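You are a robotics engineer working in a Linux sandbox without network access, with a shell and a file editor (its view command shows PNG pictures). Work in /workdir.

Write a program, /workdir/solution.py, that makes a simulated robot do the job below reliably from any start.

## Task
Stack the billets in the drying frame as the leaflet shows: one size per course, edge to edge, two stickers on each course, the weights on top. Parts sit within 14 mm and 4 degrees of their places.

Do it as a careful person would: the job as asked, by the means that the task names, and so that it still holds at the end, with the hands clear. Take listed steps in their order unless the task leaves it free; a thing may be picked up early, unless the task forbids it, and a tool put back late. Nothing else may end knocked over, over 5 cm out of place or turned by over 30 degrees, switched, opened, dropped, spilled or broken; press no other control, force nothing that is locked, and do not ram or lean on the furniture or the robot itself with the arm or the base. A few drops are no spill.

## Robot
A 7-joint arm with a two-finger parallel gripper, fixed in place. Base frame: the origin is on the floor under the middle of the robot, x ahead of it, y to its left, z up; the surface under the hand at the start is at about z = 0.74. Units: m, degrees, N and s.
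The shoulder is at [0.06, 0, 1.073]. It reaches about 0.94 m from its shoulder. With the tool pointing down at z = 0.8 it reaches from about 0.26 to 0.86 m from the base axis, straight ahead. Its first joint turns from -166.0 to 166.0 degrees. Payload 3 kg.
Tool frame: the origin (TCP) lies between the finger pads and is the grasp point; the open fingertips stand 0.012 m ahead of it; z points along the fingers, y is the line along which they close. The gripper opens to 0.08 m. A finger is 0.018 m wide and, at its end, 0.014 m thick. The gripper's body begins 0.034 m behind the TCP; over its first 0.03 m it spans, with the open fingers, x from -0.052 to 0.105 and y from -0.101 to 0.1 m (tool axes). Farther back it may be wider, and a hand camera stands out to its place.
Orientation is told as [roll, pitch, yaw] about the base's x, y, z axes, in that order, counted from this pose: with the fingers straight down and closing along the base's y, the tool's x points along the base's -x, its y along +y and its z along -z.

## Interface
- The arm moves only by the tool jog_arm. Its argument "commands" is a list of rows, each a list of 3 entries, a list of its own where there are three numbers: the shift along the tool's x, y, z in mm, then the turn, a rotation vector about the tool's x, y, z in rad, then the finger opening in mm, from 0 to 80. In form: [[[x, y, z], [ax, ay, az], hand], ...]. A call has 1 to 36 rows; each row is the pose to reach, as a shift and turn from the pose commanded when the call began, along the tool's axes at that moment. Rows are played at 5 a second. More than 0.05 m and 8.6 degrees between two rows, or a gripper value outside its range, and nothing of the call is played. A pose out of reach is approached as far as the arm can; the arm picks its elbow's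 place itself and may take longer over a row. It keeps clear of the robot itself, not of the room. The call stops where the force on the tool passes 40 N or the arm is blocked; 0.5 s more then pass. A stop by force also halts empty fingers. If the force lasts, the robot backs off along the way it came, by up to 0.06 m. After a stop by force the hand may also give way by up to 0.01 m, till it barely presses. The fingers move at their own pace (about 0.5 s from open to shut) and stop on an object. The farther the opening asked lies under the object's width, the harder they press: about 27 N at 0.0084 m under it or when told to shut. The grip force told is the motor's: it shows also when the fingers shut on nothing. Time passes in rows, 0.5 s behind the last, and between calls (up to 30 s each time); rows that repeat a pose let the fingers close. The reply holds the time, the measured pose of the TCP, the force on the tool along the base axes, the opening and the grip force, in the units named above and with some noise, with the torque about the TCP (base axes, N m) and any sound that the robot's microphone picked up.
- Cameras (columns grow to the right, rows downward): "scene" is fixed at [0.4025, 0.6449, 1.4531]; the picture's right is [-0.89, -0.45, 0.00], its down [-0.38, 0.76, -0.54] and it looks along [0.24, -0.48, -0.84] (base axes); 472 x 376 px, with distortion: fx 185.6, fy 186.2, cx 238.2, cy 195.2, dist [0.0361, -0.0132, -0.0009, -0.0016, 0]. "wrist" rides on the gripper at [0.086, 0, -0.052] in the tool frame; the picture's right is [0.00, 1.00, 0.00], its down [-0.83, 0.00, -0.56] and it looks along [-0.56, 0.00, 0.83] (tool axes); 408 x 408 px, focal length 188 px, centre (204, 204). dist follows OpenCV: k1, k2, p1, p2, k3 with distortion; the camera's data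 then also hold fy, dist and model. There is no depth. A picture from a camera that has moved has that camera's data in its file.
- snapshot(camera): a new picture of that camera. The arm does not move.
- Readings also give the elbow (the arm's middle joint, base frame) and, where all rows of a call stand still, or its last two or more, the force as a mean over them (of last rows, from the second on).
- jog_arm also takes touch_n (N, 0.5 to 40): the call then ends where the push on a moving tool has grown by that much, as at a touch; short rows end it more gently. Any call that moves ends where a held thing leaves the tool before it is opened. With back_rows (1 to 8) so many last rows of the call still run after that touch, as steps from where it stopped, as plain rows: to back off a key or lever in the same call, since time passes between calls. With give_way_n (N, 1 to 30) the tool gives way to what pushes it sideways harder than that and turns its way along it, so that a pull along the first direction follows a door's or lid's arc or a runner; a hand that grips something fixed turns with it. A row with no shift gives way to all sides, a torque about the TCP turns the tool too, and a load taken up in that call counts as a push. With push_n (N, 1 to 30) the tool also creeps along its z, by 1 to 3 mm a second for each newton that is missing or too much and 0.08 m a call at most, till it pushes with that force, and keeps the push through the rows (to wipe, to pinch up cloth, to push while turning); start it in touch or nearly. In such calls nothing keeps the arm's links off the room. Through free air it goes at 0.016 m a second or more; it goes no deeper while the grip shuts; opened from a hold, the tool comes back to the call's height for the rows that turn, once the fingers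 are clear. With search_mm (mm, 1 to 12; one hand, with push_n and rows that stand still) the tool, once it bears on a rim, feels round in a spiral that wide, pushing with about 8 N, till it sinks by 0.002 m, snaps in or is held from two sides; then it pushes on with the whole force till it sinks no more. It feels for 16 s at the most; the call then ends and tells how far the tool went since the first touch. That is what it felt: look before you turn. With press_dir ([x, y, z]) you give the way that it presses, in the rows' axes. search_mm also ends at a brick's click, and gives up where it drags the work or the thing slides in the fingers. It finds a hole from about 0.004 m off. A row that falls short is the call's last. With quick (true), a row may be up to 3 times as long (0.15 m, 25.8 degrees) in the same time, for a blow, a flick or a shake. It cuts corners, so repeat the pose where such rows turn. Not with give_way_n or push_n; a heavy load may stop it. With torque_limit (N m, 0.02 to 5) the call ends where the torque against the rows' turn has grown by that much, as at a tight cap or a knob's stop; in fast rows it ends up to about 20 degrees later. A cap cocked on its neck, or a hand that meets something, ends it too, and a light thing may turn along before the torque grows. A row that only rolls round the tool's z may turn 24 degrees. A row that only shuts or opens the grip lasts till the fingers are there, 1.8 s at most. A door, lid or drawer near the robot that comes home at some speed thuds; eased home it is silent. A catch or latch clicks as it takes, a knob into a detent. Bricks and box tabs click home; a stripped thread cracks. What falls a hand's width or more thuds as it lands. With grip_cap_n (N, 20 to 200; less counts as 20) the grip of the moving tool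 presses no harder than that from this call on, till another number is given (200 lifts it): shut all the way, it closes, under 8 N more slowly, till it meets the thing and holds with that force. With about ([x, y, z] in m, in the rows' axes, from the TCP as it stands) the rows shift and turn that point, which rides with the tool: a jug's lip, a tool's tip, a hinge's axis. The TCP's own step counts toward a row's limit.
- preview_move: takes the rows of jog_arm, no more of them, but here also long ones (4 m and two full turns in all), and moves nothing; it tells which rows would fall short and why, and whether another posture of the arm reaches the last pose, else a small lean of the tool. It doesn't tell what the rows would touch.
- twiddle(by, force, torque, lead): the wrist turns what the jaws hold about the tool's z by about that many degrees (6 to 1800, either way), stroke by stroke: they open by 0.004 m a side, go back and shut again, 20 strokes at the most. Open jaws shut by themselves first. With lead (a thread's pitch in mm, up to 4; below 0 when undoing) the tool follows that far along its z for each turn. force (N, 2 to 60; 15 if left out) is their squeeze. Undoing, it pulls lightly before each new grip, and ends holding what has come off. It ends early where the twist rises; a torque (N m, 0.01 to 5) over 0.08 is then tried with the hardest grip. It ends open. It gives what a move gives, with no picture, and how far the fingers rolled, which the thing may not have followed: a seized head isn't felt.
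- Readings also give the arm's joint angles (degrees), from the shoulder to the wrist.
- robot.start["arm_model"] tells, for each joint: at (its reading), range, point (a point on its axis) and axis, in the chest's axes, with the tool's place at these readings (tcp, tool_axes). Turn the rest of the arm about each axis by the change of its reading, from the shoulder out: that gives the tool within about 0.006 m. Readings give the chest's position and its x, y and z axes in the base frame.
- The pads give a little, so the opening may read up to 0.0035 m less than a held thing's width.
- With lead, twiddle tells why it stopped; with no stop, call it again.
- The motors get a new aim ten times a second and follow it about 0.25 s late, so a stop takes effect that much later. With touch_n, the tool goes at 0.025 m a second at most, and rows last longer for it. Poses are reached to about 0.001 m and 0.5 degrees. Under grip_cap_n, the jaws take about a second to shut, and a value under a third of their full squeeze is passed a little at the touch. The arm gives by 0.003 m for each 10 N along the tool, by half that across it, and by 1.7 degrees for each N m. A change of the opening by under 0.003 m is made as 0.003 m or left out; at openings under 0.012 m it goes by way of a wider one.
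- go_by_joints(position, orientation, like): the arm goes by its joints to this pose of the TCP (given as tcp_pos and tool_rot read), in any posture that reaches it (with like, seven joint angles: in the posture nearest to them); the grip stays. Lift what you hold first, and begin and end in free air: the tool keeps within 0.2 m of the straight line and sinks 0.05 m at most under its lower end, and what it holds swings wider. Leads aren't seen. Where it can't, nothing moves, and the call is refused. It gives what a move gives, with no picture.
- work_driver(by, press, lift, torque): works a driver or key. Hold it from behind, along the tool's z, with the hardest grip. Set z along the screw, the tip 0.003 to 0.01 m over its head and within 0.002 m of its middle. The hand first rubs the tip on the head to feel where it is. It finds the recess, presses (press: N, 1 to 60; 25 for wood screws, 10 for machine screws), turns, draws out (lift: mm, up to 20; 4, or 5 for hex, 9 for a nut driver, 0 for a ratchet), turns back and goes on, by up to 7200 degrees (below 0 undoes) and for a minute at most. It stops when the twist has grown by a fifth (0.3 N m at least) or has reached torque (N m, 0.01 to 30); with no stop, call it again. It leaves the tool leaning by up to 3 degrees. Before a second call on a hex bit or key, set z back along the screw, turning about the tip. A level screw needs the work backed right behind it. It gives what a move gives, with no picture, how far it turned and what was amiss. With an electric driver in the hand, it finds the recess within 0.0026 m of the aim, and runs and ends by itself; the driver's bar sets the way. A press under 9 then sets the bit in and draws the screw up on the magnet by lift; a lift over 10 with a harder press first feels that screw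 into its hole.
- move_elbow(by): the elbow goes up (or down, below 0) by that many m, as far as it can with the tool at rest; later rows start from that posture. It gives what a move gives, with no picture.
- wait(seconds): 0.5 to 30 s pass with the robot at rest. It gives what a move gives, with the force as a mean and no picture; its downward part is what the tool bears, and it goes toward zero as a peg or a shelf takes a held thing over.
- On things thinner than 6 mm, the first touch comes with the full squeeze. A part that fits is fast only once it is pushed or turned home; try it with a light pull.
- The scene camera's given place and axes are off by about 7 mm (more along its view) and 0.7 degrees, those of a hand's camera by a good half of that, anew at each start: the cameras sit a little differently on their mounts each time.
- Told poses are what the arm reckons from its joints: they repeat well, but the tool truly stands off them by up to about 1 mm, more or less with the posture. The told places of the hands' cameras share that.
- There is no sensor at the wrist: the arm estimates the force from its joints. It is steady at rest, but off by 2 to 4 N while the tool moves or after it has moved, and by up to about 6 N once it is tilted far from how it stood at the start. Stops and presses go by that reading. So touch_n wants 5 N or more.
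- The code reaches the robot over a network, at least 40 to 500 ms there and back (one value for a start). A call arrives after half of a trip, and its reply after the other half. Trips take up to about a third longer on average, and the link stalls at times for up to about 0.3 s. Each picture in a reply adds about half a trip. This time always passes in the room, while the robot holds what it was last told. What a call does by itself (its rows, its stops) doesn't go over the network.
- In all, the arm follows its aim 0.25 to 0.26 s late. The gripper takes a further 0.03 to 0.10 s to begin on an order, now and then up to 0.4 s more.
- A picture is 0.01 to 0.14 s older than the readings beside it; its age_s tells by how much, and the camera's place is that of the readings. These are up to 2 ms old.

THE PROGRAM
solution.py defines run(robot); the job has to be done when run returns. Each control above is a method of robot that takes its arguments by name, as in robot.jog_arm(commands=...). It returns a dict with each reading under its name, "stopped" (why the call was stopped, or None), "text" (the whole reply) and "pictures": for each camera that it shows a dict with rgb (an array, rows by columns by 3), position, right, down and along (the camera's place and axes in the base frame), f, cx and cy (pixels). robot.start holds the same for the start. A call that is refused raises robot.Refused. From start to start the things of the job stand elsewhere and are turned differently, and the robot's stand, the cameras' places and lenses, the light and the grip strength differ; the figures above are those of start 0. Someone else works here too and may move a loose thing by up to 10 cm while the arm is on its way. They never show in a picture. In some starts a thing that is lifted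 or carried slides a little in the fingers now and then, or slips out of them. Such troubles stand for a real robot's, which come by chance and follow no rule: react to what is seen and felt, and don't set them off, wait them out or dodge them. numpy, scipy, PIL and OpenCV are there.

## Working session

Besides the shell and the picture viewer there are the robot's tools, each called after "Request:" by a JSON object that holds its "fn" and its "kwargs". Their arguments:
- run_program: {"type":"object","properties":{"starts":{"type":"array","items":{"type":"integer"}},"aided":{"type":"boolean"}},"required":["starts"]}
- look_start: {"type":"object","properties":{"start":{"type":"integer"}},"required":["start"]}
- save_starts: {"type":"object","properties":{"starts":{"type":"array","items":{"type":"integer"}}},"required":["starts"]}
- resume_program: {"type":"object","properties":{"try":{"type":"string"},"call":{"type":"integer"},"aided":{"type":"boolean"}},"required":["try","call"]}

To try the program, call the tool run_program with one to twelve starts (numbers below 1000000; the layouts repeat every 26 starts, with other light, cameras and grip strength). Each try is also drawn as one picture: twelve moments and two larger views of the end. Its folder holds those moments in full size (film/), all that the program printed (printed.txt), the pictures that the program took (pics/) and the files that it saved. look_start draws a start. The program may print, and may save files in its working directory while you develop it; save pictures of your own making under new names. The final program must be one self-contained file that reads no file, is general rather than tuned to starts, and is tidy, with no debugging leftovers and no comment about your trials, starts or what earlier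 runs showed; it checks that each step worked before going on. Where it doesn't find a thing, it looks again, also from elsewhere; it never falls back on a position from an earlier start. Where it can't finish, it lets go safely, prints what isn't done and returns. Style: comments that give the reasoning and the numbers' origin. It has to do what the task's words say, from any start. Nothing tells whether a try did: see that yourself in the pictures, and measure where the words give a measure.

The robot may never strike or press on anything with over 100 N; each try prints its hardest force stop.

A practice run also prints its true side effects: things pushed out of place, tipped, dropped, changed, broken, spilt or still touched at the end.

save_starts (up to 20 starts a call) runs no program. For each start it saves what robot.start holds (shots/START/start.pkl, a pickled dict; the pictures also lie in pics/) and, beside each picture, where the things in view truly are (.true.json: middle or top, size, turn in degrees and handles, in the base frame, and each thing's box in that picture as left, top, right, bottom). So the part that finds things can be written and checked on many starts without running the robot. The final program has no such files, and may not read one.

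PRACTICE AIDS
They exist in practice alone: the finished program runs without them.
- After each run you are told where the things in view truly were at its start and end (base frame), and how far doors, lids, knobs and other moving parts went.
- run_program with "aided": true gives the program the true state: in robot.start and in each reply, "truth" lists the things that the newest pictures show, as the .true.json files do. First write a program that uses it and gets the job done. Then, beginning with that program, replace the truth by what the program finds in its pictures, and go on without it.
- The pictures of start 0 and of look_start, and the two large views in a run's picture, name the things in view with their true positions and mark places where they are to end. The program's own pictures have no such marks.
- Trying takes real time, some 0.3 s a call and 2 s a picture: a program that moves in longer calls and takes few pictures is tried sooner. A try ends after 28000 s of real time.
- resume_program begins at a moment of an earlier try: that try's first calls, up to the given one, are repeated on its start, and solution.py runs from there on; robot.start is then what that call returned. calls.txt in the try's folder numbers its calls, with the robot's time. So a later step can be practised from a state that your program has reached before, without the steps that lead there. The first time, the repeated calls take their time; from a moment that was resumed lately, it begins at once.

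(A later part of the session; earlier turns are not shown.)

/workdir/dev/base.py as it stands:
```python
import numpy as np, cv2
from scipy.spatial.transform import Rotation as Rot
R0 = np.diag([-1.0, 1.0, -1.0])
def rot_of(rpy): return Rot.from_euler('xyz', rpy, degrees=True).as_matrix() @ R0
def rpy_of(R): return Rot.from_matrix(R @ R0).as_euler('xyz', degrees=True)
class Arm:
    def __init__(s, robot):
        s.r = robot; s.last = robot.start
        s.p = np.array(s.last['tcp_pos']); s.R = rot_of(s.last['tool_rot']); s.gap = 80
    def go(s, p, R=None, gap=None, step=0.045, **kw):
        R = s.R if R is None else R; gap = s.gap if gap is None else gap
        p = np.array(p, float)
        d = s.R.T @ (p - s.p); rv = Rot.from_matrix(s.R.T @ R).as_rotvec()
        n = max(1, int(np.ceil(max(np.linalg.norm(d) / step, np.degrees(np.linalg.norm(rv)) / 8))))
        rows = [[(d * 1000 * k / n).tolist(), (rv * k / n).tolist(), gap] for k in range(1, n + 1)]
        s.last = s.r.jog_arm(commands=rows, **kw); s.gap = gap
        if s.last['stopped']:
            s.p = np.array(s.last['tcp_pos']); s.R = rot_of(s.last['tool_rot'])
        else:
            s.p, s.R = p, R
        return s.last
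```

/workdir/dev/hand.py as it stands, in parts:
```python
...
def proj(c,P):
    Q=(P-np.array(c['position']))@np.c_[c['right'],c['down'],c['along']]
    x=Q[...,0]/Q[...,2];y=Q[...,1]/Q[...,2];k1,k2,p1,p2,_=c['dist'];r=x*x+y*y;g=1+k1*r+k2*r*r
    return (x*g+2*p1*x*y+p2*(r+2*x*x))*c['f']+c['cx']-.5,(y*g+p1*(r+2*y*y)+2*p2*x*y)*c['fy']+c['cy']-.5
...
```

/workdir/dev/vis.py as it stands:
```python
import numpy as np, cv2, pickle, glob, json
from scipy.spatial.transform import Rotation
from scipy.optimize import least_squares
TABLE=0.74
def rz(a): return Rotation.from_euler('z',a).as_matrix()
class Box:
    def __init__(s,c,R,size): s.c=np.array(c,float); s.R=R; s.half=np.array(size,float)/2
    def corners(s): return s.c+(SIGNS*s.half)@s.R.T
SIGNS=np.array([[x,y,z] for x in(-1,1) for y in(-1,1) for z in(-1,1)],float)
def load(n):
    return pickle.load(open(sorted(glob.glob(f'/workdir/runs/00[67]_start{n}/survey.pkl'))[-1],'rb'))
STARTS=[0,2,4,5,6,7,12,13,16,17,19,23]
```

```bash
cd /workdir
cat >> dev/vis.py <<'EOF'
CAM_AT=np.array([0.086,0,-0.0515]); CAM_AXES=np.array([[0,-.8269,-.5623],[1,0,0],[0,-.5623,.8269]])
class View:
    def __init__(s,pic,opening=0.08):
        s.rgb=pic['rgb'].astype('f4'); s.f=pic['f']; s.centre=np.array([pic['cx'],pic['cy']])-.5
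        s.told_eye=np.array(pic['position']); s.told_axes=Rotation.from_matrix(np.c_[pic['right'],pic['down'],pic['along']]).as_matrix()
        s.tool_R=s.told_axes@CAM_AXES.T; s.tool_p=s.told_eye-s.tool_R@CAM_AT; s.opening=opening
        s.set_mount(np.zeros(6)); s.hand=s.mask(s.hand_boxes())
    def set_mount(s,m):
        s.eye=s.told_eye+s.told_axes@m[:3]; s.axes=s.told_axes@Rotation.from_rotvec(m[3:]).as_matrix()
    def project(s,P):
        Q=(P-s.eye)@s.axes
        return Q[...,:2]/np.maximum(Q[...,2:],1e-3)*s.f+s.centre
    def hand_boxes(s):
        g=s.opening/2;B=[((0,0,-.043),(.066,.2,.022))]
        for k in(-1,1): B+=[((0,k*(g+.007),0),(.03,.026,.036)),((0,k*(g+.018),-.022),(.03,.03,.036))]
        return [Box(s.tool_p+s.tool_R@c,s.tool_R,z) for c,z in B]
    def mask(s,boxes):
        m=np.zeros(s.rgb.shape[:2],'u1')
        for b in boxes:
            uv=np.clip(s.project(b.corners()),-3000,3000)
            cv2.fillConvexPoly(m,cv2.convexHull(np.round(uv*8).astype('i4')),1,shift=3)
        return m
def sample(img,uv,border=0):
    sh=uv.shape[:-1];uv=uv.reshape(-1,1,2).astype('f4')
    o=cv2.remap(img,uv,None,cv2.INTER_LINEAR,borderValue=(border,)*4)
    return o.reshape(sh+img.shape[2:])
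def outline(box,eye,step=.008):
    e=(eye-box.c)@box.R/box.half;P=[];T=[]
    for k in range(3):
        i,j=(k+1)%3,(k+2)%3;n=int(2*box.half[k]/step)
        for a in(-1,1):
            for b in(-1,1):
                if (a*e[i]>1)!=(b*e[j]>1) and n>1:
                    p=np.zeros((n-1,3));p[:,i]=a;p[:,j]=b;p[:,k]=np.linspace(-1,1,n+1)[1:-1];P.append(p);T+=[k]*(n-1)
    return np.vstack(P),np.array(T)
def edge_matches(view,box,others,feat,reach,mincon):
    U,T=outline(box,view.eye);P=box.c+(U*box.half)@box.R.T
    uv=view.project(P);t=view.project(P+1e-3*box.R.T[T])-uv;t/=np.linalg.norm(t,axis=1)[:,None]+1e-9
    n=np.c_[t[:,1],-t[:,0]];n*=np.sign(((uv-view.project(box.c))*n).sum(1))[:,None]
    bad=(view.hand|view.mask(others)).astype('f4')
    ok=sample(bad,uv[:,None]+np.array([-2,0,2,3.5])[None,:,None]*n[:,None],1).max(1)<.1
    ok&=((P-view.eye)@view.axes[:,2]>.02)
    if not ok.any(): return U[:0],uv[:0],n[:0]
    U,uv,n=U[ok],uv[ok],n[ok]
    s=np.arange(-reach-1,reach+1.01,.5);L=uv[:,None]+s[None,:,None]*n[:,None]
    prof=sample(feat,L,np.nan);g=prof[:,:-4]-prof[:,4:];s=s[2:-2]
    good=np.isfinite(g).all(1);g=np.nan_to_num(g)
    k=np.clip(g.argmax(1),1,len(s)-2);r=np.arange(len(k));a,b,c=g[r,k-1],g[r,k],g[r,k+1]
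    off=s[k]+.25*(a-c)/np.minimum(a-2*b+c,-1e-6)
    good&=(b>mincon)&(b>=a)&(b>=c)
    return U[good],(uv+off[:,None]*n)[good],n[good]
EOF
cat > dev/fitframe.py <<'EOF'
import sys; sys.path.insert(0,'/workdir/dev')
from vis import *
def frame_boxes(p,d):
    L,wb,hb,yb,xr,wr,hr=d;R=rz(p[2]);c=np.array([p[0],p[1],TABLE]);B=[]
    for k in(-1,1):
        B.append(Box(c+R@[0,k*yb,hb/2],R,(L,wb,hb)));B.append(Box(c+R@[k*xr,0,hr/2],R,(wr,2*yb-wb,hr)))
    return B
def posts(p):
    R=rz(p[2]);c=np.array([p[0],p[1],TABLE]);return [Box(c+R@[a*.106,b*.1,.1],R,(.016,.016,.17)) for a in(-1,1) for b in(-1,1)]
def tbox(t): return Box(t['centre'],rz(np.radians(t['yaw'])),t['size'])
if __name__=='__main__':
  for n in STARTS:
    o=load(n);V=[View(x['pic']) for x in o];f=o[0]['truth'][0]
    x=np.r_[f['centre'][:2],np.radians(f['yaw']),np.zeros(6),.25,.03,.025,.1,.105,.03,.018,0]
    oth=[tbox(t) for t in o[0]['truth'][1:]]
    use=[v for v in V if np.hypot(*(v.eye[:2]-x[:2]))<.33]
    for v in use: 
        R,G,B=v.rgb.transpose(2,0,1); v.feat=cv2.GaussianBlur(100*(R-B)/(R+B+40),(0,0),.5) if len(sys.argv)>1 else R-B
    for reach in(8,5,3,2.5,2.5):
        M=[];B=frame_boxes(x[:3],x[9:16])
        for v in use:
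            v.set_mount(x[3:9])
            for i,b in enumerate(B):
                M.append((v,i)+edge_matches(v,b,B[:i]+B[i+1:]+posts(x)+oth,v.feat,reach,12))
        def res(x):
            B=frame_boxes(x[:3],x[9:16]);r=[]
            for v in use: v.set_mount(x[3:9])
            for v,i,U,uv,nn in M:
                r.append(((v.project(B[i].c+(U*B[i].half)@B[i].R.T)-uv)*nn).sum(1)+x[16])
            return np.concatenate(r)
        s=least_squares(res,x,loss='cauchy',f_scale=reach/5,x_scale=.001);x=s.x
    print(n,len(use),len(s.fun),'mad %.2f'%np.median(abs(s.fun)),'err',((x[:2]-f['centre'][:2])*1e3).round(1),'%.2f'%(np.degrees(x[2])-f['yaw']),'mount',(x[3:6]*1e3).round(1),np.degrees(x[6:9]).round(2),'dims',(x[9:16]*1e3).round(1),'bias %.2f'%x[16])
EOF
python3 dev/fitframe.py; python3 dev/fitframe.py r
```

```text
0 14 1711 mad 0.22 err [-0.  -1.2] -0.10 mount [ 3.6 -0.6  6.6] [ 0.07 -0.02 -0.07] dims [249.3  30.7  26.2 100.  106.   29.6  13.5] bias -0.29
2 14 1730 mad 0.18 err [0.1 0.6] 0.21 mount [-5.4 -2.3 -5.9] [-0.2   0.11  0.09] dims [249.1  30.5  26.2 100.  106.   29.7  13.3] bias -0.27
4 14 1733 mad 0.17 err [-0.4 -0.9] -0.13 mount [-5.   1.6 -0.8] [-0.37  0.05  0.2 ] dims [249.5  30.   26.8  99.9 106.   30.6  11.8] bias -0.27
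5 14 1730 mad 0.22 err [-1.7  0.5] 0.02 mount [ 0.1 -0.9  0.3] [-0.05  0.1   0.31] dims [249.   30.6  26.9  99.8 105.8  29.9  14.1] bias -0.42
6 12 1649 mad 0.16 err [-0.5 -0. ] 0.02 mount [-0.3 -0.6 -3.3] [0.11 0.45 0.17] dims [250.6  31.3  26.9 100.  106.1  30.9  13.2] bias -0.66
7 14 1692 mad 0.21 err [-0.6  0.4] -0.19 mount [ 0.3 -3.8  2.7] [ 0.12 -0.05 -0.13] dims [249.2  30.5  26.8  99.7 105.9  30.1  12.9] bias -0.41
12 14 1615 mad 0.15 err [ 0.4 -0.4] -0.40 mount [ 1.3 -3.1 11.9] [0.22 0.1  0.23] dims [249.2  29.8  26.5  99.9 106.   29.8  11.8] bias -0.14
13 14 1676 mad 0.20 err [-0.2  0.4] 0.22 mount [ 0.2 -3.7  4.7] [-0.32  0.11 -0.16] dims [249.5  30.7  25.9  99.8 106.2  30.3  10.9] bias -0.24
16 14 1630 mad 0.23 err [ 0.5 -0.2] 0.37 mount [-1.5 -5.2  3.3] [-0.17  0.1   0.11] dims [249.8  31.5  27.2  99.8 105.9  30.5  13.3] bias -0.67
17 14 1697 mad 0.21 err [-1.  -0.4] -0.41 mount [ 1.5 -2.4  8.6] [ 0.42 -0.1   0.56] dims [249.5  30.7  26.5  99.9 105.9  30.2  13.5] bias -0.38
19 12 1025 mad 0.17 err [-2.1  0.4] 0.33 mount [ -2.4 -11.2  13. ] [-0.08  0.46  0.56] dims [245.3  19.2  13.  100.9 104.3  28.4  -0.3] bias 0.50
23 14 1559 mad 0.18 err [-0.1  0.4] 0.47 mount [ 4.1 -1.9 -1.7] [-0.03  0.34 -0.16] dims [249.8  30.4  27.  100.  105.9  30.3  13.5] bias -0.37
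0 14 1778 mad 0.36 err [-0.1 -1.2] -0.01 mount [ 3.7 -1.4  8.3] [ 0.11 -0.01 -0.11] dims [250.2  32.2  23.2 100.1 105.8  30.6  11.4] bias 0.02
2 14 1818 mad 0.33 err [0.1 0.5] 0.27 mount [-5.5 -3.8 -4.4] [-0.26  0.13  0.08] dims [250.6  32.1  23.  100.1 105.9  30.9  11.1] bias -0.09
4 14 1741 mad 0.29 err [-0.5 -1.2] -0.12 mount [-4.7  1.2  0.5] [-0.29  0.    0.2 ] dims [250.1  31.6  25.5  99.7 106.1  33.1   9.3] bias -0.51
5 14 1760 mad 0.30 err [-1.8  0.5] 0.08 mount [ 0.3 -1.6  2. ] [-0.01  0.07  0.3 ] dims [249.3  31.5  23.8  99.9 105.8  30.5  12.4] bias -0.05
6 12 1721 mad 0.24 err [-0.6 -0.1] 0.12 mount [-0.  -2.1 -2. ] [0.01 0.42 0.13] dims [250.6  31.9  24.6 100.  106.   31.7  10.9] bias -0.34
7 14 1672 mad 0.31 err [-0.8  0.2] -0.15 mount [ 0.5 -4.9  4.1] [ 0.11 -0.09 -0.15] dims [249.8  31.8  25.4  99.6 106.1  32.5   9.8] bias -0.46
12 14 1730 mad 0.28 err [ 0.1 -0.4] -0.33 mount [ 1.4 -3.4 13. ] [0.32 0.07 0.23] dims [249.7  31.2  25.7  99.7 106.2  31.6   9.7] bias -0.26
13 14 1744 mad 0.35 err [-0.3  0.2] 0.27 mount [ 0.6 -4.4  6.1] [-0.29  0.05 -0.17] dims [248.9  31.5  24.8  99.8 106.2  31.2   8. ] bias 0.11
16 14 1646 mad 0.37 err [ 0.4 -0.3] 0.42 mount [-1.1 -6.2  4.1] [-0.24  0.03  0.1 ] dims [250.   32.7  27.1  99.9 105.9  32.   10.6] bias -0.60
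17 14 1750 mad 0.36 err [-1.1 -0.6] -0.36 mount [ 1.9 -2.7 10.1] [ 0.52 -0.13  0.52] dims [250.1  31.5  23.4  99.9 105.8  31.3  11.5] bias 0.06
19 12 1526 mad 0.29 err [-0.1 -0.1] 0.31 mount [-1.9 -2.4  0.1] [0.14 0.37 0.5 ] dims [251.3  33.2  25.5  99.9 105.6  32.   12.6] bias -0.81
23 14 1732 mad 0.33 err [-0.5  0.4] 0.52 mount [ 4.5 -2.5 -0.5] [-0.04  0.3  -0.17] dims [250.5  30.9  25.7 100.1 105.8  31.8  12.6] bias -0.44
```

```bash
cd /workdir
cat > dev/cols.py <<'EOF'
import sys; sys.path.insert(0,'/workdir/dev')
from fitframe import *
out=[]
for n in STARTS:
    o=load(n);V=[View(x['pic']) for x in o];f=o[0]['truth'][0]
    x=np.r_[f['centre'][:2],np.radians(f['yaw']),np.zeros(6),0];D=[.25,.03,.026,.1,.106,.03,.013]
    oth=[tbox(t) for t in o[0]['truth'][1:]]
    use=[v for v in V if np.hypot(*(v.eye[:2]-x[:2]))<.33]
    for v in V: 
        R,G,B=v.rgb.transpose(2,0,1); v.feat=cv2.GaussianBlur(100*(R-B)/(R+B+40),(0,0),.5)
    for reach in(10,6,3,2.5):
        M=[];B=frame_boxes(x[:3],D)
        for v in use:
            v.set_mount(x[3:9])
            for i,b in enumerate(B): M.append((v,i)+edge_matches(v,b,B[:i]+B[i+1:]+posts(x)+oth,v.feat,reach,12))
        def res(x):
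            B=frame_boxes(x[:3],D);r=[]
            for v in use: v.set_mount(x[3:9])
            for v,i,U,uv,nn in M: r.append(((v.project(B[i].c+(U*B[i].half)@B[i].R.T)-uv)*nn).sum(1)+x[9])
            return np.concatenate(r)
        s=least_squares(res,x,loss='cauchy',f_scale=reach/5,x_scale=.001);x=s.x
    pickle.dump(x,open(f'/workdir/dev/cal{n}.pkl','wb'))
    S=.002;az=round(np.arctan2(x[1],x[0]-.06)/(np.pi/4))*np.pi/4
    A,Bq=np.meshgrid(np.arange(.15,1.15,S),np.arange(.85,-.85,-S));P=np.dstack([A,Bq,A*0+TABLE+.008])@rz(az).T
    mn=np.full(A.shape,200.,'f4')
    for v in V:
        v.set_mount(x[3:9]);v.hand=v.mask(v.hand_boxes());uv=v.project(P)
        g=sample(np.where(v.hand>0,200,v.feat).astype('f4'),uv,200) if 0 else cv2.remap(np.where(v.hand>0,200,v.feat).astype('f4'),uv.astype('f4'),None,cv2.INTER_LINEAR,borderValue=200)
        g[np.hypot(P[...,0]-v.eye[0],P[...,1]-v.eye[1])>.5]=200
        mn=np.minimum(mn,g)
    out.append(cv2.applyColorMap(np.clip((mn+60)*2.1,0,255).astype('u1'),cv2.COLORMAP_TURBO))
    print(n,(x[3:6]*1e3).round(1),np.median(abs(s.fun)).round(2))
cv2.imwrite('/workdir/v/a.png',cv2.resize(np.vstack([np.hstack(out[:6]),np.hstack(out[6:])]),None,fx=.64,fy=.64,interpolation=cv2.INTER_AREA))
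EOF
time python3 dev/cols.py
```

```text
0 [ 3.6 -1.1  6.9] 0.37
2 [-5.4 -3.4 -5.5] 0.36
4 [-4.8  1.1 -0.4] 0.36
5 [ 0.2 -2.1  0.8] 0.33
6 [ 0.2 -1.5 -2.7] 0.32
7 [ 0.4 -5.1  2.9] 0.36
12 [ 1.2 -3.1 12.4] 0.34
13 [ 0.4 -3.3  5.5] 0.41
16 [-1.3 -4.7  5. ] 0.47
17 [ 1.8 -2.2  9. ] 0.38
19 [-1.8 -2.6 -1. ] 0.34
23 [ 4.6 -1.4 -0.3] 0.34
real	0m30.807s
user	0m39.850s
sys	0m2.742s
```

View /workdir/v/a.png

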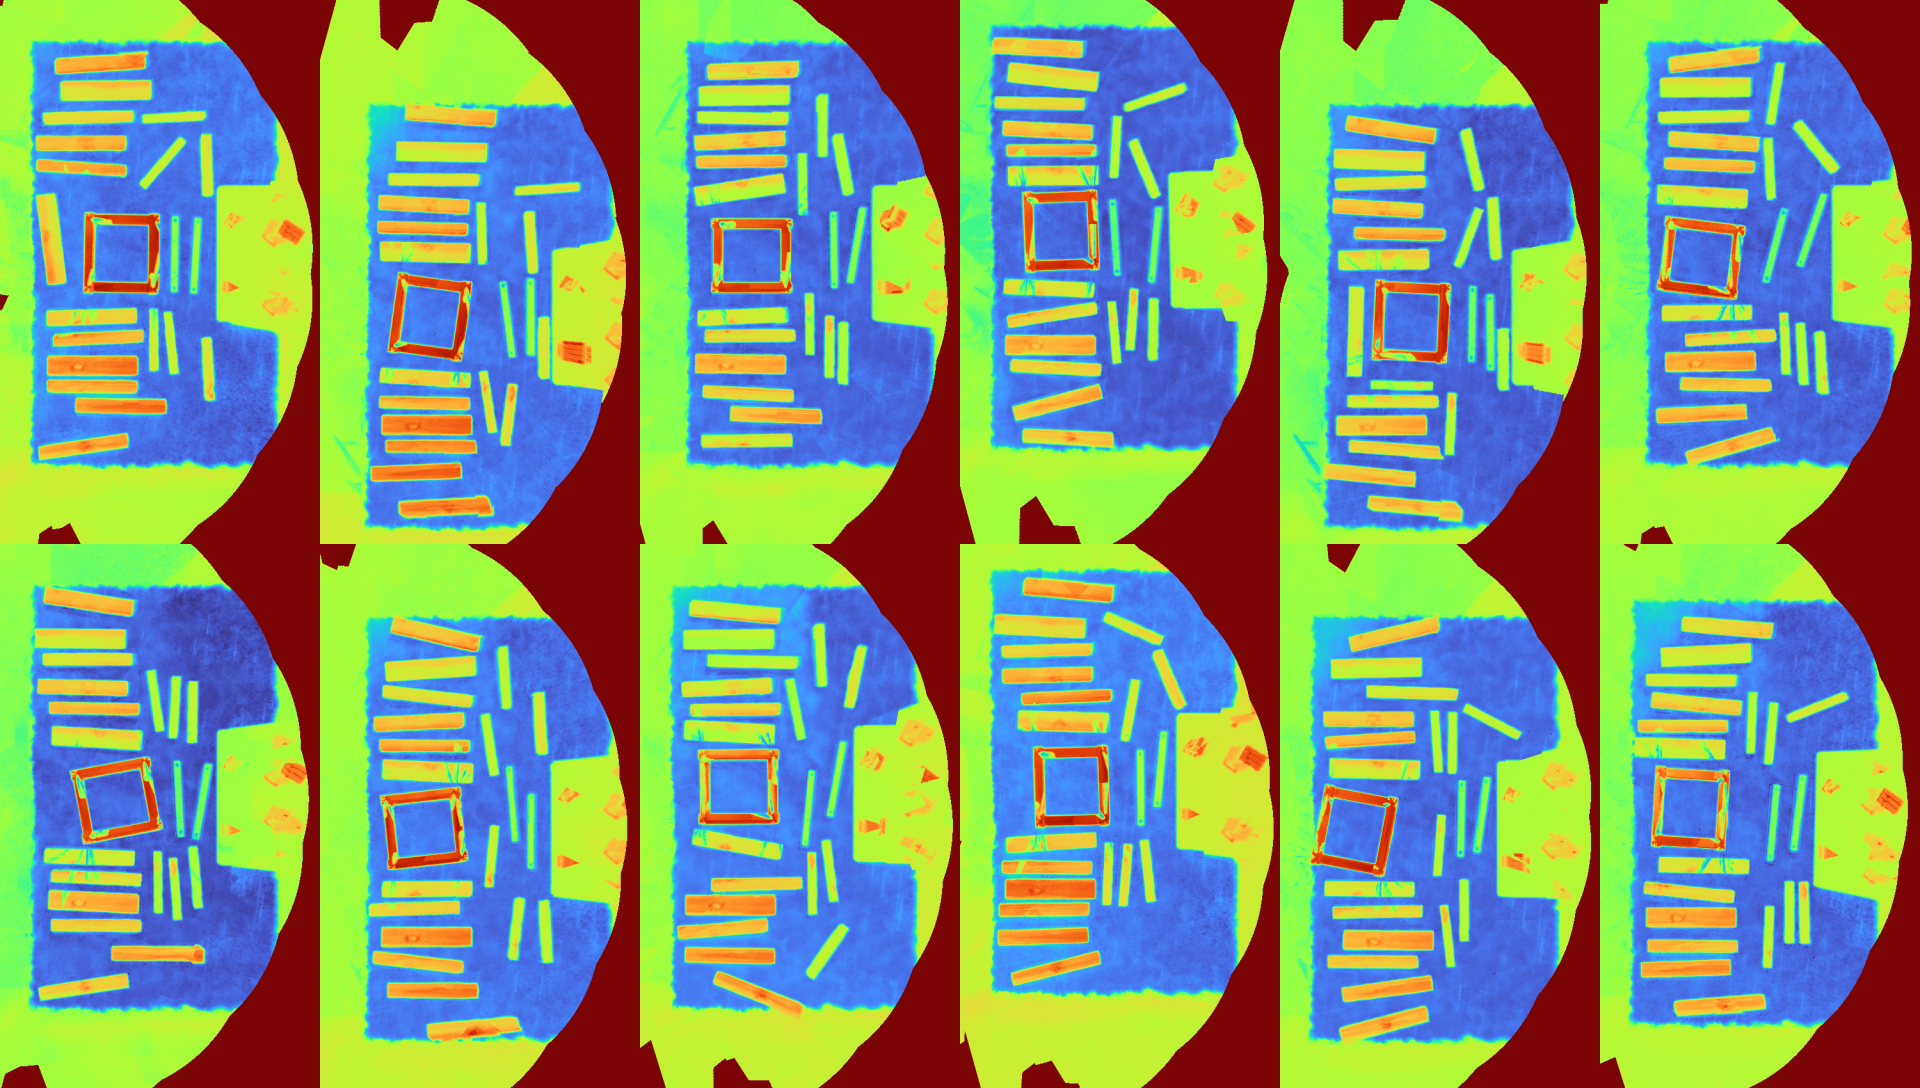

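```bash
cd /workdir
cat dev/base.py > solution.py; cat >> solution.py <<'EOF'
def run(robot):
    a = Arm(robot)
    def show(tag, r): print(tag, r['clock'], 'cmd', np.round(a.p, 4), r['tcp_pos'], r['tool_rot'], r['wrist_force'], r['moment'], r['finger_gap'], r['gripper_force'], '|', r['stopped'], [l for l in r['text'].split('\n') if ':' not in l or 'sound' in l or 'stop' in l])
    def go(tag, *k, **kw):
        r = a.go(*k, **kw); show(tag, r); return r
    F = np.array([0.529, 0.0588]); t = np.radians(-91.1); ex = np.array([np.cos(t), np.sin(t)]); ey = np.array([-ex[1], ex[0]])
    P = lambda x, y, z: [*(F + ex * x + ey * y), z]
    R = rot_of([0, 0, -1.1])
    go('above', P(0, 0.02, 0.97), R, 0)
    show('wait', robot.wait(seconds=1))
    go('low', P(0, 0.02, 0.76)); show('wait', robot.wait(seconds=1))
    go('table', P(0, 0.02, 0.745), step=0.001, touch_n=6); show('wait', robot.wait(seconds=1))
    go('up', P(0, 0.02, 0.76)); show('wait', robot.wait(seconds=1))
    go('table', P(0, 0.02, 0.745), step=0.005, touch_n=6); show('wait', robot.wait(seconds=1))
    go('up', P(0, 0.02, 0.97))
    R = rot_of([0, 0, 88.9])
    go('turn', P(-0.025, 0.1, 0.97), R); go('low', P(-0.025, 0.1, 0.787))
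    go('bearer', P(-0.025, 0.1, 0.77), step=0.001, touch_n=6); show('wait', robot.wait(seconds=1))
    go('up', P(-0.025, 0.1, 0.79)); go('in', P(-0.025, 0.06, 0.79)); go('down', P(-0.025, 0.06, 0.758))
    go('push', P(-0.025, 0.08, 0.758), step=0.001, touch_n=20); show('wait', robot.wait(seconds=1))
    go('back', P(-0.025, 0.06, 0.758)); go('up', P(-0.025, 0.06, 0.97), gap=80)
    robot.snapshot(camera='wrist')
    go('post', P(0.106 + 0.06, 0.1, 0.96)); robot.snapshot(camera='wrist')
    go('post', P(0.106 - 0.03, 0.1, 0.96), gap=0); robot.snapshot(camera='wrist')
    go('post', P(0.106, 0.1, 0.94)); go('post', P(0.106, 0.1, 0.925), step=0.001, touch_n=6); show('wait', robot.wait(seconds=1))
    go('up', P(0.106, 0.1, 0.97), gap=80)
    for x, y, z in ((0.70, 0.04, 0.96), (0.70, 0.0, 0.96), (0.70, 0.06, 0.93), (0.70, 0.12, 0.96)):
        go('w', [x, y, z]); robot.snapshot(camera='wrist')
EOF
```

```text
(no output)
```

Request:
{"fn": "run_program", "kwargs": {"starts": [0], "aided": true}}

```text
start 0: the program ran to its end; ended at 60 s after 39 calls; force stops 0; side effects: none; picture: runs/008_start0/film.png
truly, at the start (base frame, m): drying frame middle [0.529, 0.06, 0.83], turned -91.0 degrees; short square billet middle [0.404, 0.327, 0.755], turned -94.0 degrees; short square billet middle [0.424, 0.486, 0.755], turned -88.0 degrees; short square billet middle [0.457, -0.205, 0.755], turned -87.0 degrees; short square billet middle [0.439, -0.355, 0.755], turned -90.0 degrees; short square billet middle [0.412, -0.542, 0.755], turned -81.0 degrees; short sticker middle [0.656, 0.343, 0.748], turned 139.0 degrees; short sticker middle [0.63, -0.21, 0.748], turned 1.0 degrees; short narrow billet middle [0.402, 0.405, 0.752], turned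 -90.0 degrees; short narrow billet middle [0.462, 0.652, 0.752], turned -86.0 degrees; short narrow billet middle [0.436, -0.139, 0.752], turned -88.0 degrees; short narrow billet middle [0.527, -0.416, 0.752], turned -91.0 degrees; short sticker middle [0.691, 0.486, 0.748], turned 93.0 degrees; short sticker middle [0.8, -0.298, 0.748], turned -177.0 degrees; short wide billet middle [0.31, 0.105, 0.749], turned 7.0 degrees; short wide billet middle [0.479, 0.57, 0.749], turned -89.0 degrees
truly, at the end (base frame, m): drying frame middle [0.53, 0.06, 0.83], turned -91.0 degrees; short square billet middle [0.404, 0.327, 0.755], turned -94.0 degrees; short square billet middle [0.424, 0.486, 0.755], turned -88.0 degrees; short square billet middle [0.457, -0.205, 0.755], turned -87.0 degrees; short square billet middle [0.439, -0.355, 0.755], turned -90.0 degrees; short square billet middle [0.412, -0.542, 0.755], turned -81.0 degrees; short sticker middle [0.656, 0.343, 0.748], turned 139.0 degrees; short sticker middle [0.63, -0.21, 0.748], turned 1.0 degrees; short narrow billet middle [0.402, 0.405, 0.752], turned -90.0 degrees; short narrow billet middle [0.462, 0.652, 0.752], turned -86.0 degrees; short narrow billet middle [0.436, -0.139, 0.752], turned -88.0 degrees; short narrow billet middle [0.527, -0.416, 0.752], turned -91.0 degrees; short sticker middle [0.691, 0.486, 0.748], turned 93.0 degrees; short wide billet middle [0.31, 0.105, 0.749], turned 7.0 degrees; short wide billet middle [0.479, 0.57, 0.749], turned -89.0 degrees; short wide billet middle [0.44, -0.29, 0.749], turned -90.0 degrees
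06] 0.0 20.9 | None []
push 36.3 cmd [0.5966 0.0825 0.7587] [0.5966, 0.0825, 0.7587] [-0.3, 0.2, 88.7] [-2.0, 0.1, 3.4] [-0.13, 0.12, 0.06] 0.0 21.0 | stopped in row 16: the force on the tool changed by as much as was asked; the commanded pose now lies on the row's line, as far along as the tool got ["stopped in row 16: the force on the tool changed by as much as was asked; the commanded pose now lies on the row's line, as far along as the tool got"]
wait 38.1 cmd [0.5966 0.0825 0.7587] [0.5966, 0.0824, 0.7587] [-0.3, 0.2, 88.8] [-2.7, 1.8, 3.5] [-0.11, 0.1, 0.07] 0.0 20.8 | None []
back 39.1 cmd [0.5895 0.0826 0.758 ] [0.5897, 0.0821, 0.7574] [-0.2, 0.2, 88.7] [2.1, 0.2, 0.5] [0.06, 0.32, 0.11] 0.0 21.3 | None []
up 41.0 cmd [0.5895 0.0826 0.97  ] [0.5912, 0.0816, 0.9693] [-0.3, 0.3, 88.7] [1.5, 0.0, -1.7] [0.04, 0.09, -0.04] 0.0799 0.1 | None []
post 43.2 cmd [ 0.6258 -0.1091  0.96  ] [0.6273, -0.1099, 0.9587] [0.0, -0.2, 88.9] [1.1, 1.1, -0.2] [-0.04, 0.08, 0.15] 0.0799 0.1 | None []
post 44.9 cmd [ 0.6275 -0.0191  0.96  ] [0.6289, -0.0197, 0.959] [-0.2, 0.3, 88.7] [0.4, -0.7, 0.4] [0.24, 0.07, 0.11] 0.0 21.2 | None []
post 46.4 cmd [ 0.6269 -0.0491  0.94  ] [0.6285, -0.0499, 0.9392] [-0.1, 0.0, 88.8] [1.7, 0.2, 0.6] [-0.03, 0.21, 0.25] 0.0 20.8 | None []
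post 49.3 cmd [ 0.6285 -0.0497  0.9327] [0.6285, -0.0497, 0.9327] [-0.1, 0.1, 88.8] [0.8, 0.7, -0.9] [-0.09, 0.25, 0.16] 0.0 20.9 | stopped in row 10: the force on the tool changed by as much as was asked; the commanded pose now lies on the row's line, as far along as the tool got ["stopped in row 10: the force on the tool changed by as much as was asked; the commanded pose now lies on the row's line, as far along as the tool got"]
wait 51.1 cmd [ 0.6285 -0.0497  0.9327] [0.6285, -0.0497, 0.9327] [-0.1, 0.1, 88.8] [0.7, 0.7, -1.0] [-0.09, 0.25, 0.13] 0.0 20.8 | None []
up 52.6 cmd [ 0.6269 -0.0491  0.97  ] [0.6271, -0.0491, 0.9704] [0.1, 0.3, 88.8] [1.5, -0.5, 0.6] [0.09, 0.26, 0.23] 0.0801 0.0 | None []
w 54.1 cmd [0.7  0.04 0.96] [0.7011, 0.0402, 0.9599] [0.2, 0.4, 88.7] [1.8, 0.2, 1.9] [-0.17, 0.29, 0.17] 0.0801 0.1 | None []
w 55.6 cmd [0.7  0.   0.96] [0.6999, -0.0009, 0.9601] [0.1, 0.3, 88.8] [0.6, 0.6, -0.4] [-0.05, 0.19, 0.17] 0.0801 0.2 | None []
w 57.4 cmd [0.7  0.06 0.93] [0.7002, 0.0594, 0.9292] [0.1, 0.3, 88.8] [1.8, -0.3, 0.5] [0.03, 0.15, 0.15] 0.0801 0.0 | None []
w 59.0 cmd [0.7  0.12 0.96] [0.7, 0.1199, 0.9592] [0.1, 0.3, 88.9] [1.9, -1.0, 0.0] [0.17, 0.33, 0.14] 0.0801 0.0 | None []
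```

```bash
cd /workdir; d=$(ls -d runs/*_start0 | tail -1); head -22 $d/printed.txt; python3 -c "
from PIL import Image
import glob
f=sorted(glob.glob('$d/pics/*wrist.png'))[1:]
W=Image.new('RGB',(612*3,612*2))
for k,x in enumerate([f[i] for i in (1,2,3,4,5,6)]): W.paste(Image.open(x).rotate(180).resize((612,612),Image.LANCZOS).point(lambda v:255*(v/255)**.7),(612*(k%3),612*(k//3)))
W.save('v/a.png')"
```

```text
above 1.7 cmd [0.549  0.0584 0.97  ] [0.5487, 0.0584, 0.9699] [0.1, 0.3, -1.2] [2.7, -0.3, 0.2] [0.07, 0.39, 0.19] 0.0 21.5 | None []
wait 3.5 cmd [0.549  0.0584 0.97  ] [0.5485, 0.0585, 0.9698] [0.1, 0.1, -1.1] [2.2, 0.1, -0.2] [-0.02, 0.34, 0.2] 0.0 21.0 | None []
low 5.3 cmd [0.549  0.0584 0.76  ] [0.5486, 0.0585, 0.7607] [0.1, 0.2, -1.1] [0.8, 1.4, 0.3] [-0.2, 0.16, 0.18] 0.0 21.0 | None []
wait 7.1 cmd [0.549  0.0584 0.76  ] [0.5486, 0.0583, 0.7597] [0.1, 0.1, -1.1] [1.1, 1.4, -0.6] [-0.22, 0.26, 0.19] 0.0 21.0 | None []
table 10.2 cmd [0.5486 0.0584 0.7527] [0.5486, 0.0584, 0.7527] [0.1, 0.1, -1.1] [0.3, 0.7, 1.4] [-0.08, 0.22, -0.02] 0.0 21.4 | stopped in row 11: the force on the tool changed by as much as was asked; the commanded pose now lies on the row's line, as far along as the tool got ["stopped in row 11: the force on the tool changed by as much as was asked; the commanded pose now lies on the row's line, as far along as the tool got"]
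wait 12.0 cmd [0.5486 0.0584 0.7527] [0.5487, 0.0584, 0.7527] [0.1, 0.1, -1.1] [0.7, 0.6, 1.0] [-0.07, 0.2, -0.02] 0.0 21.2 | None []
up 13.0 cmd [0.549  0.0584 0.76  ] [0.5491, 0.0576, 0.7604] [0.1, 0.1, -1.1] [1.4, 0.1, -1.3] [-0.12, 0.37, 0.05] 0.0 21.0 | None []
wait 14.8 cmd [0.549  0.0584 0.76  ] [0.5491, 0.0575, 0.7602] [0.1, 0.1, -1.1] [1.4, 0.0, -1.3] [-0.1, 0.37, 0.04] 0.0 21.8 | None []
table 16.4 cmd [0.5486 0.0584 0.753 ] [0.5486, 0.0584, 0.753] [0.1, 0.1, -1.1] [1.8, 0.7, 0.1] [-0.01, 0.24, 0.13] 0.0 20.9 | stopped in row 4: the force on the tool changed by as much as was asked; the commanded pose now lies on the row's line, as far along as the tool got ["stopped in row 4: the force on the tool changed by as much as was asked; the commanded pose now lies on the row's line, as far along as the tool got"]
wait 18.2 cmd [0.5486 0.0584 0.753 ] [0.5487, 0.0584, 0.7527] [0.1, 0.1, -1.1] [2.1, 0.9, 0.2] [0.02, 0.22, 0.14] 0.0 21.0 | None []
up 20.0 cmd [0.549  0.0584 0.97  ] [0.5489, 0.0589, 0.9694] [0.1, 0.0, -1.2] [2.1, 1.0, 0.3] [-0.14, 0.41, -0.05] 0.0 21.4 | None []
turn 23.2 cmd [0.6295 0.0819 0.97  ] [0.6297, 0.0826, 0.9696] [0.1, 0.4, 89.0] [0.3, 0.2, -0.5] [-0.07, 0.15, 0.17] 0.0 20.7 | None []
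low 25.1 cmd [0.6295 0.0819 0.787 ] [0.6303, 0.0813, 0.7866] [-0.1, 0.2, 88.7] [1.5, -0.6, 0.6] [0.15, 0.23, 0.08] 0.0 20.5 | None []
bearer 27.6 cmd [0.6301 0.0816 0.7828] [0.6301, 0.0816, 0.7828] [-0.1, 0.2, 88.7] [2.1, -0.9, -0.9] [0.1, 0.2, 0.16] 0.0 21.5 | stopped in row 8: the force on the tool changed by as much as was asked; the commanded pose now lies on the row's line, as far along as the tool got ["stopped in row 8: the force on the tool changed by as much as was asked; the commanded pose now lies on the row's line, as far along as the tool got"]
wait 29.4 cmd [0.6301 0.0816 0.7828] [0.6302, 0.0817, 0.7828] [-0.1, 0.2, 88.7] [1.9, -0.9, -0.9] [0.1, 0.21, 0.16] 0.0 21.2 | None []
up 30.4 cmd [0.6295 0.0819 0.79  ] [0.6296, 0.0826, 0.7901] [-0.2, 0.2, 88.7] [0.4, -0.1, -1.1] [0.22, 0.2, -0.04] 0.0 21.3 | None []
in 31.4 cmd [0.5895 0.0826 0.79  ] [0.5892, 0.0819, 0.7901] [-0.4, 0.2, 88.7] [0.6, 0.0, 0.6] [-0.05, 0.05, 0.11] 0.0 21.5 | None []
down 32.4 cmd [0.5895 0.0826 0.758 ] [0.5897, 0.0826, 0.7575] [-0.1, 0.2, 88.8] [2.4, 0.4, 1.5] [-0.22, 0.3, 0.06] 0.0 20.9 | None []
push 36.3 cmd [0.5966 0.0825 0.7587] [0.5966, 0.0825, 0.7587] [-0.3, 0.2, 88.7] [-2.0, 0.1, 3.4] [-0.13, 0.12, 0.06] 0.0 21.0 | stopped in row 16: the force on the tool changed by as much as was asked; the commanded pose now lies on the row's line, as far along as the tool got ["stopped in row 16: the force on the tool changed by as much as was asked; the commanded pose now lies on the row's line, as far along as the tool got"]
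wait 38.1 cmd [0.5966 0.0825 0.7587] [0.5966, 0.0824, 0.7587] [-0.3, 0.2, 88.8] [-2.7, 1.8, 3.5] [-0.11, 0.1, 0.07] 0.0 20.8 | None []
back 39.1 cmd [0.5895 0.0826 0.758 ] [0.5897, 0.0821, 0.7574] [-0.2, 0.2, 88.7] [2.1, 0.2, 0.5] [0.06, 0.32, 0.11] 0.0 21.3 | None []
up 41.0 cmd [0.5895 0.0826 0.97  ] [0.5912, 0.0816, 0.9693] [-0.3, 0.3, 88.7] [1.5, 0.0, -1.7] [0.04, 0.09, -0.04] 0.0799 0.1 | None []
```

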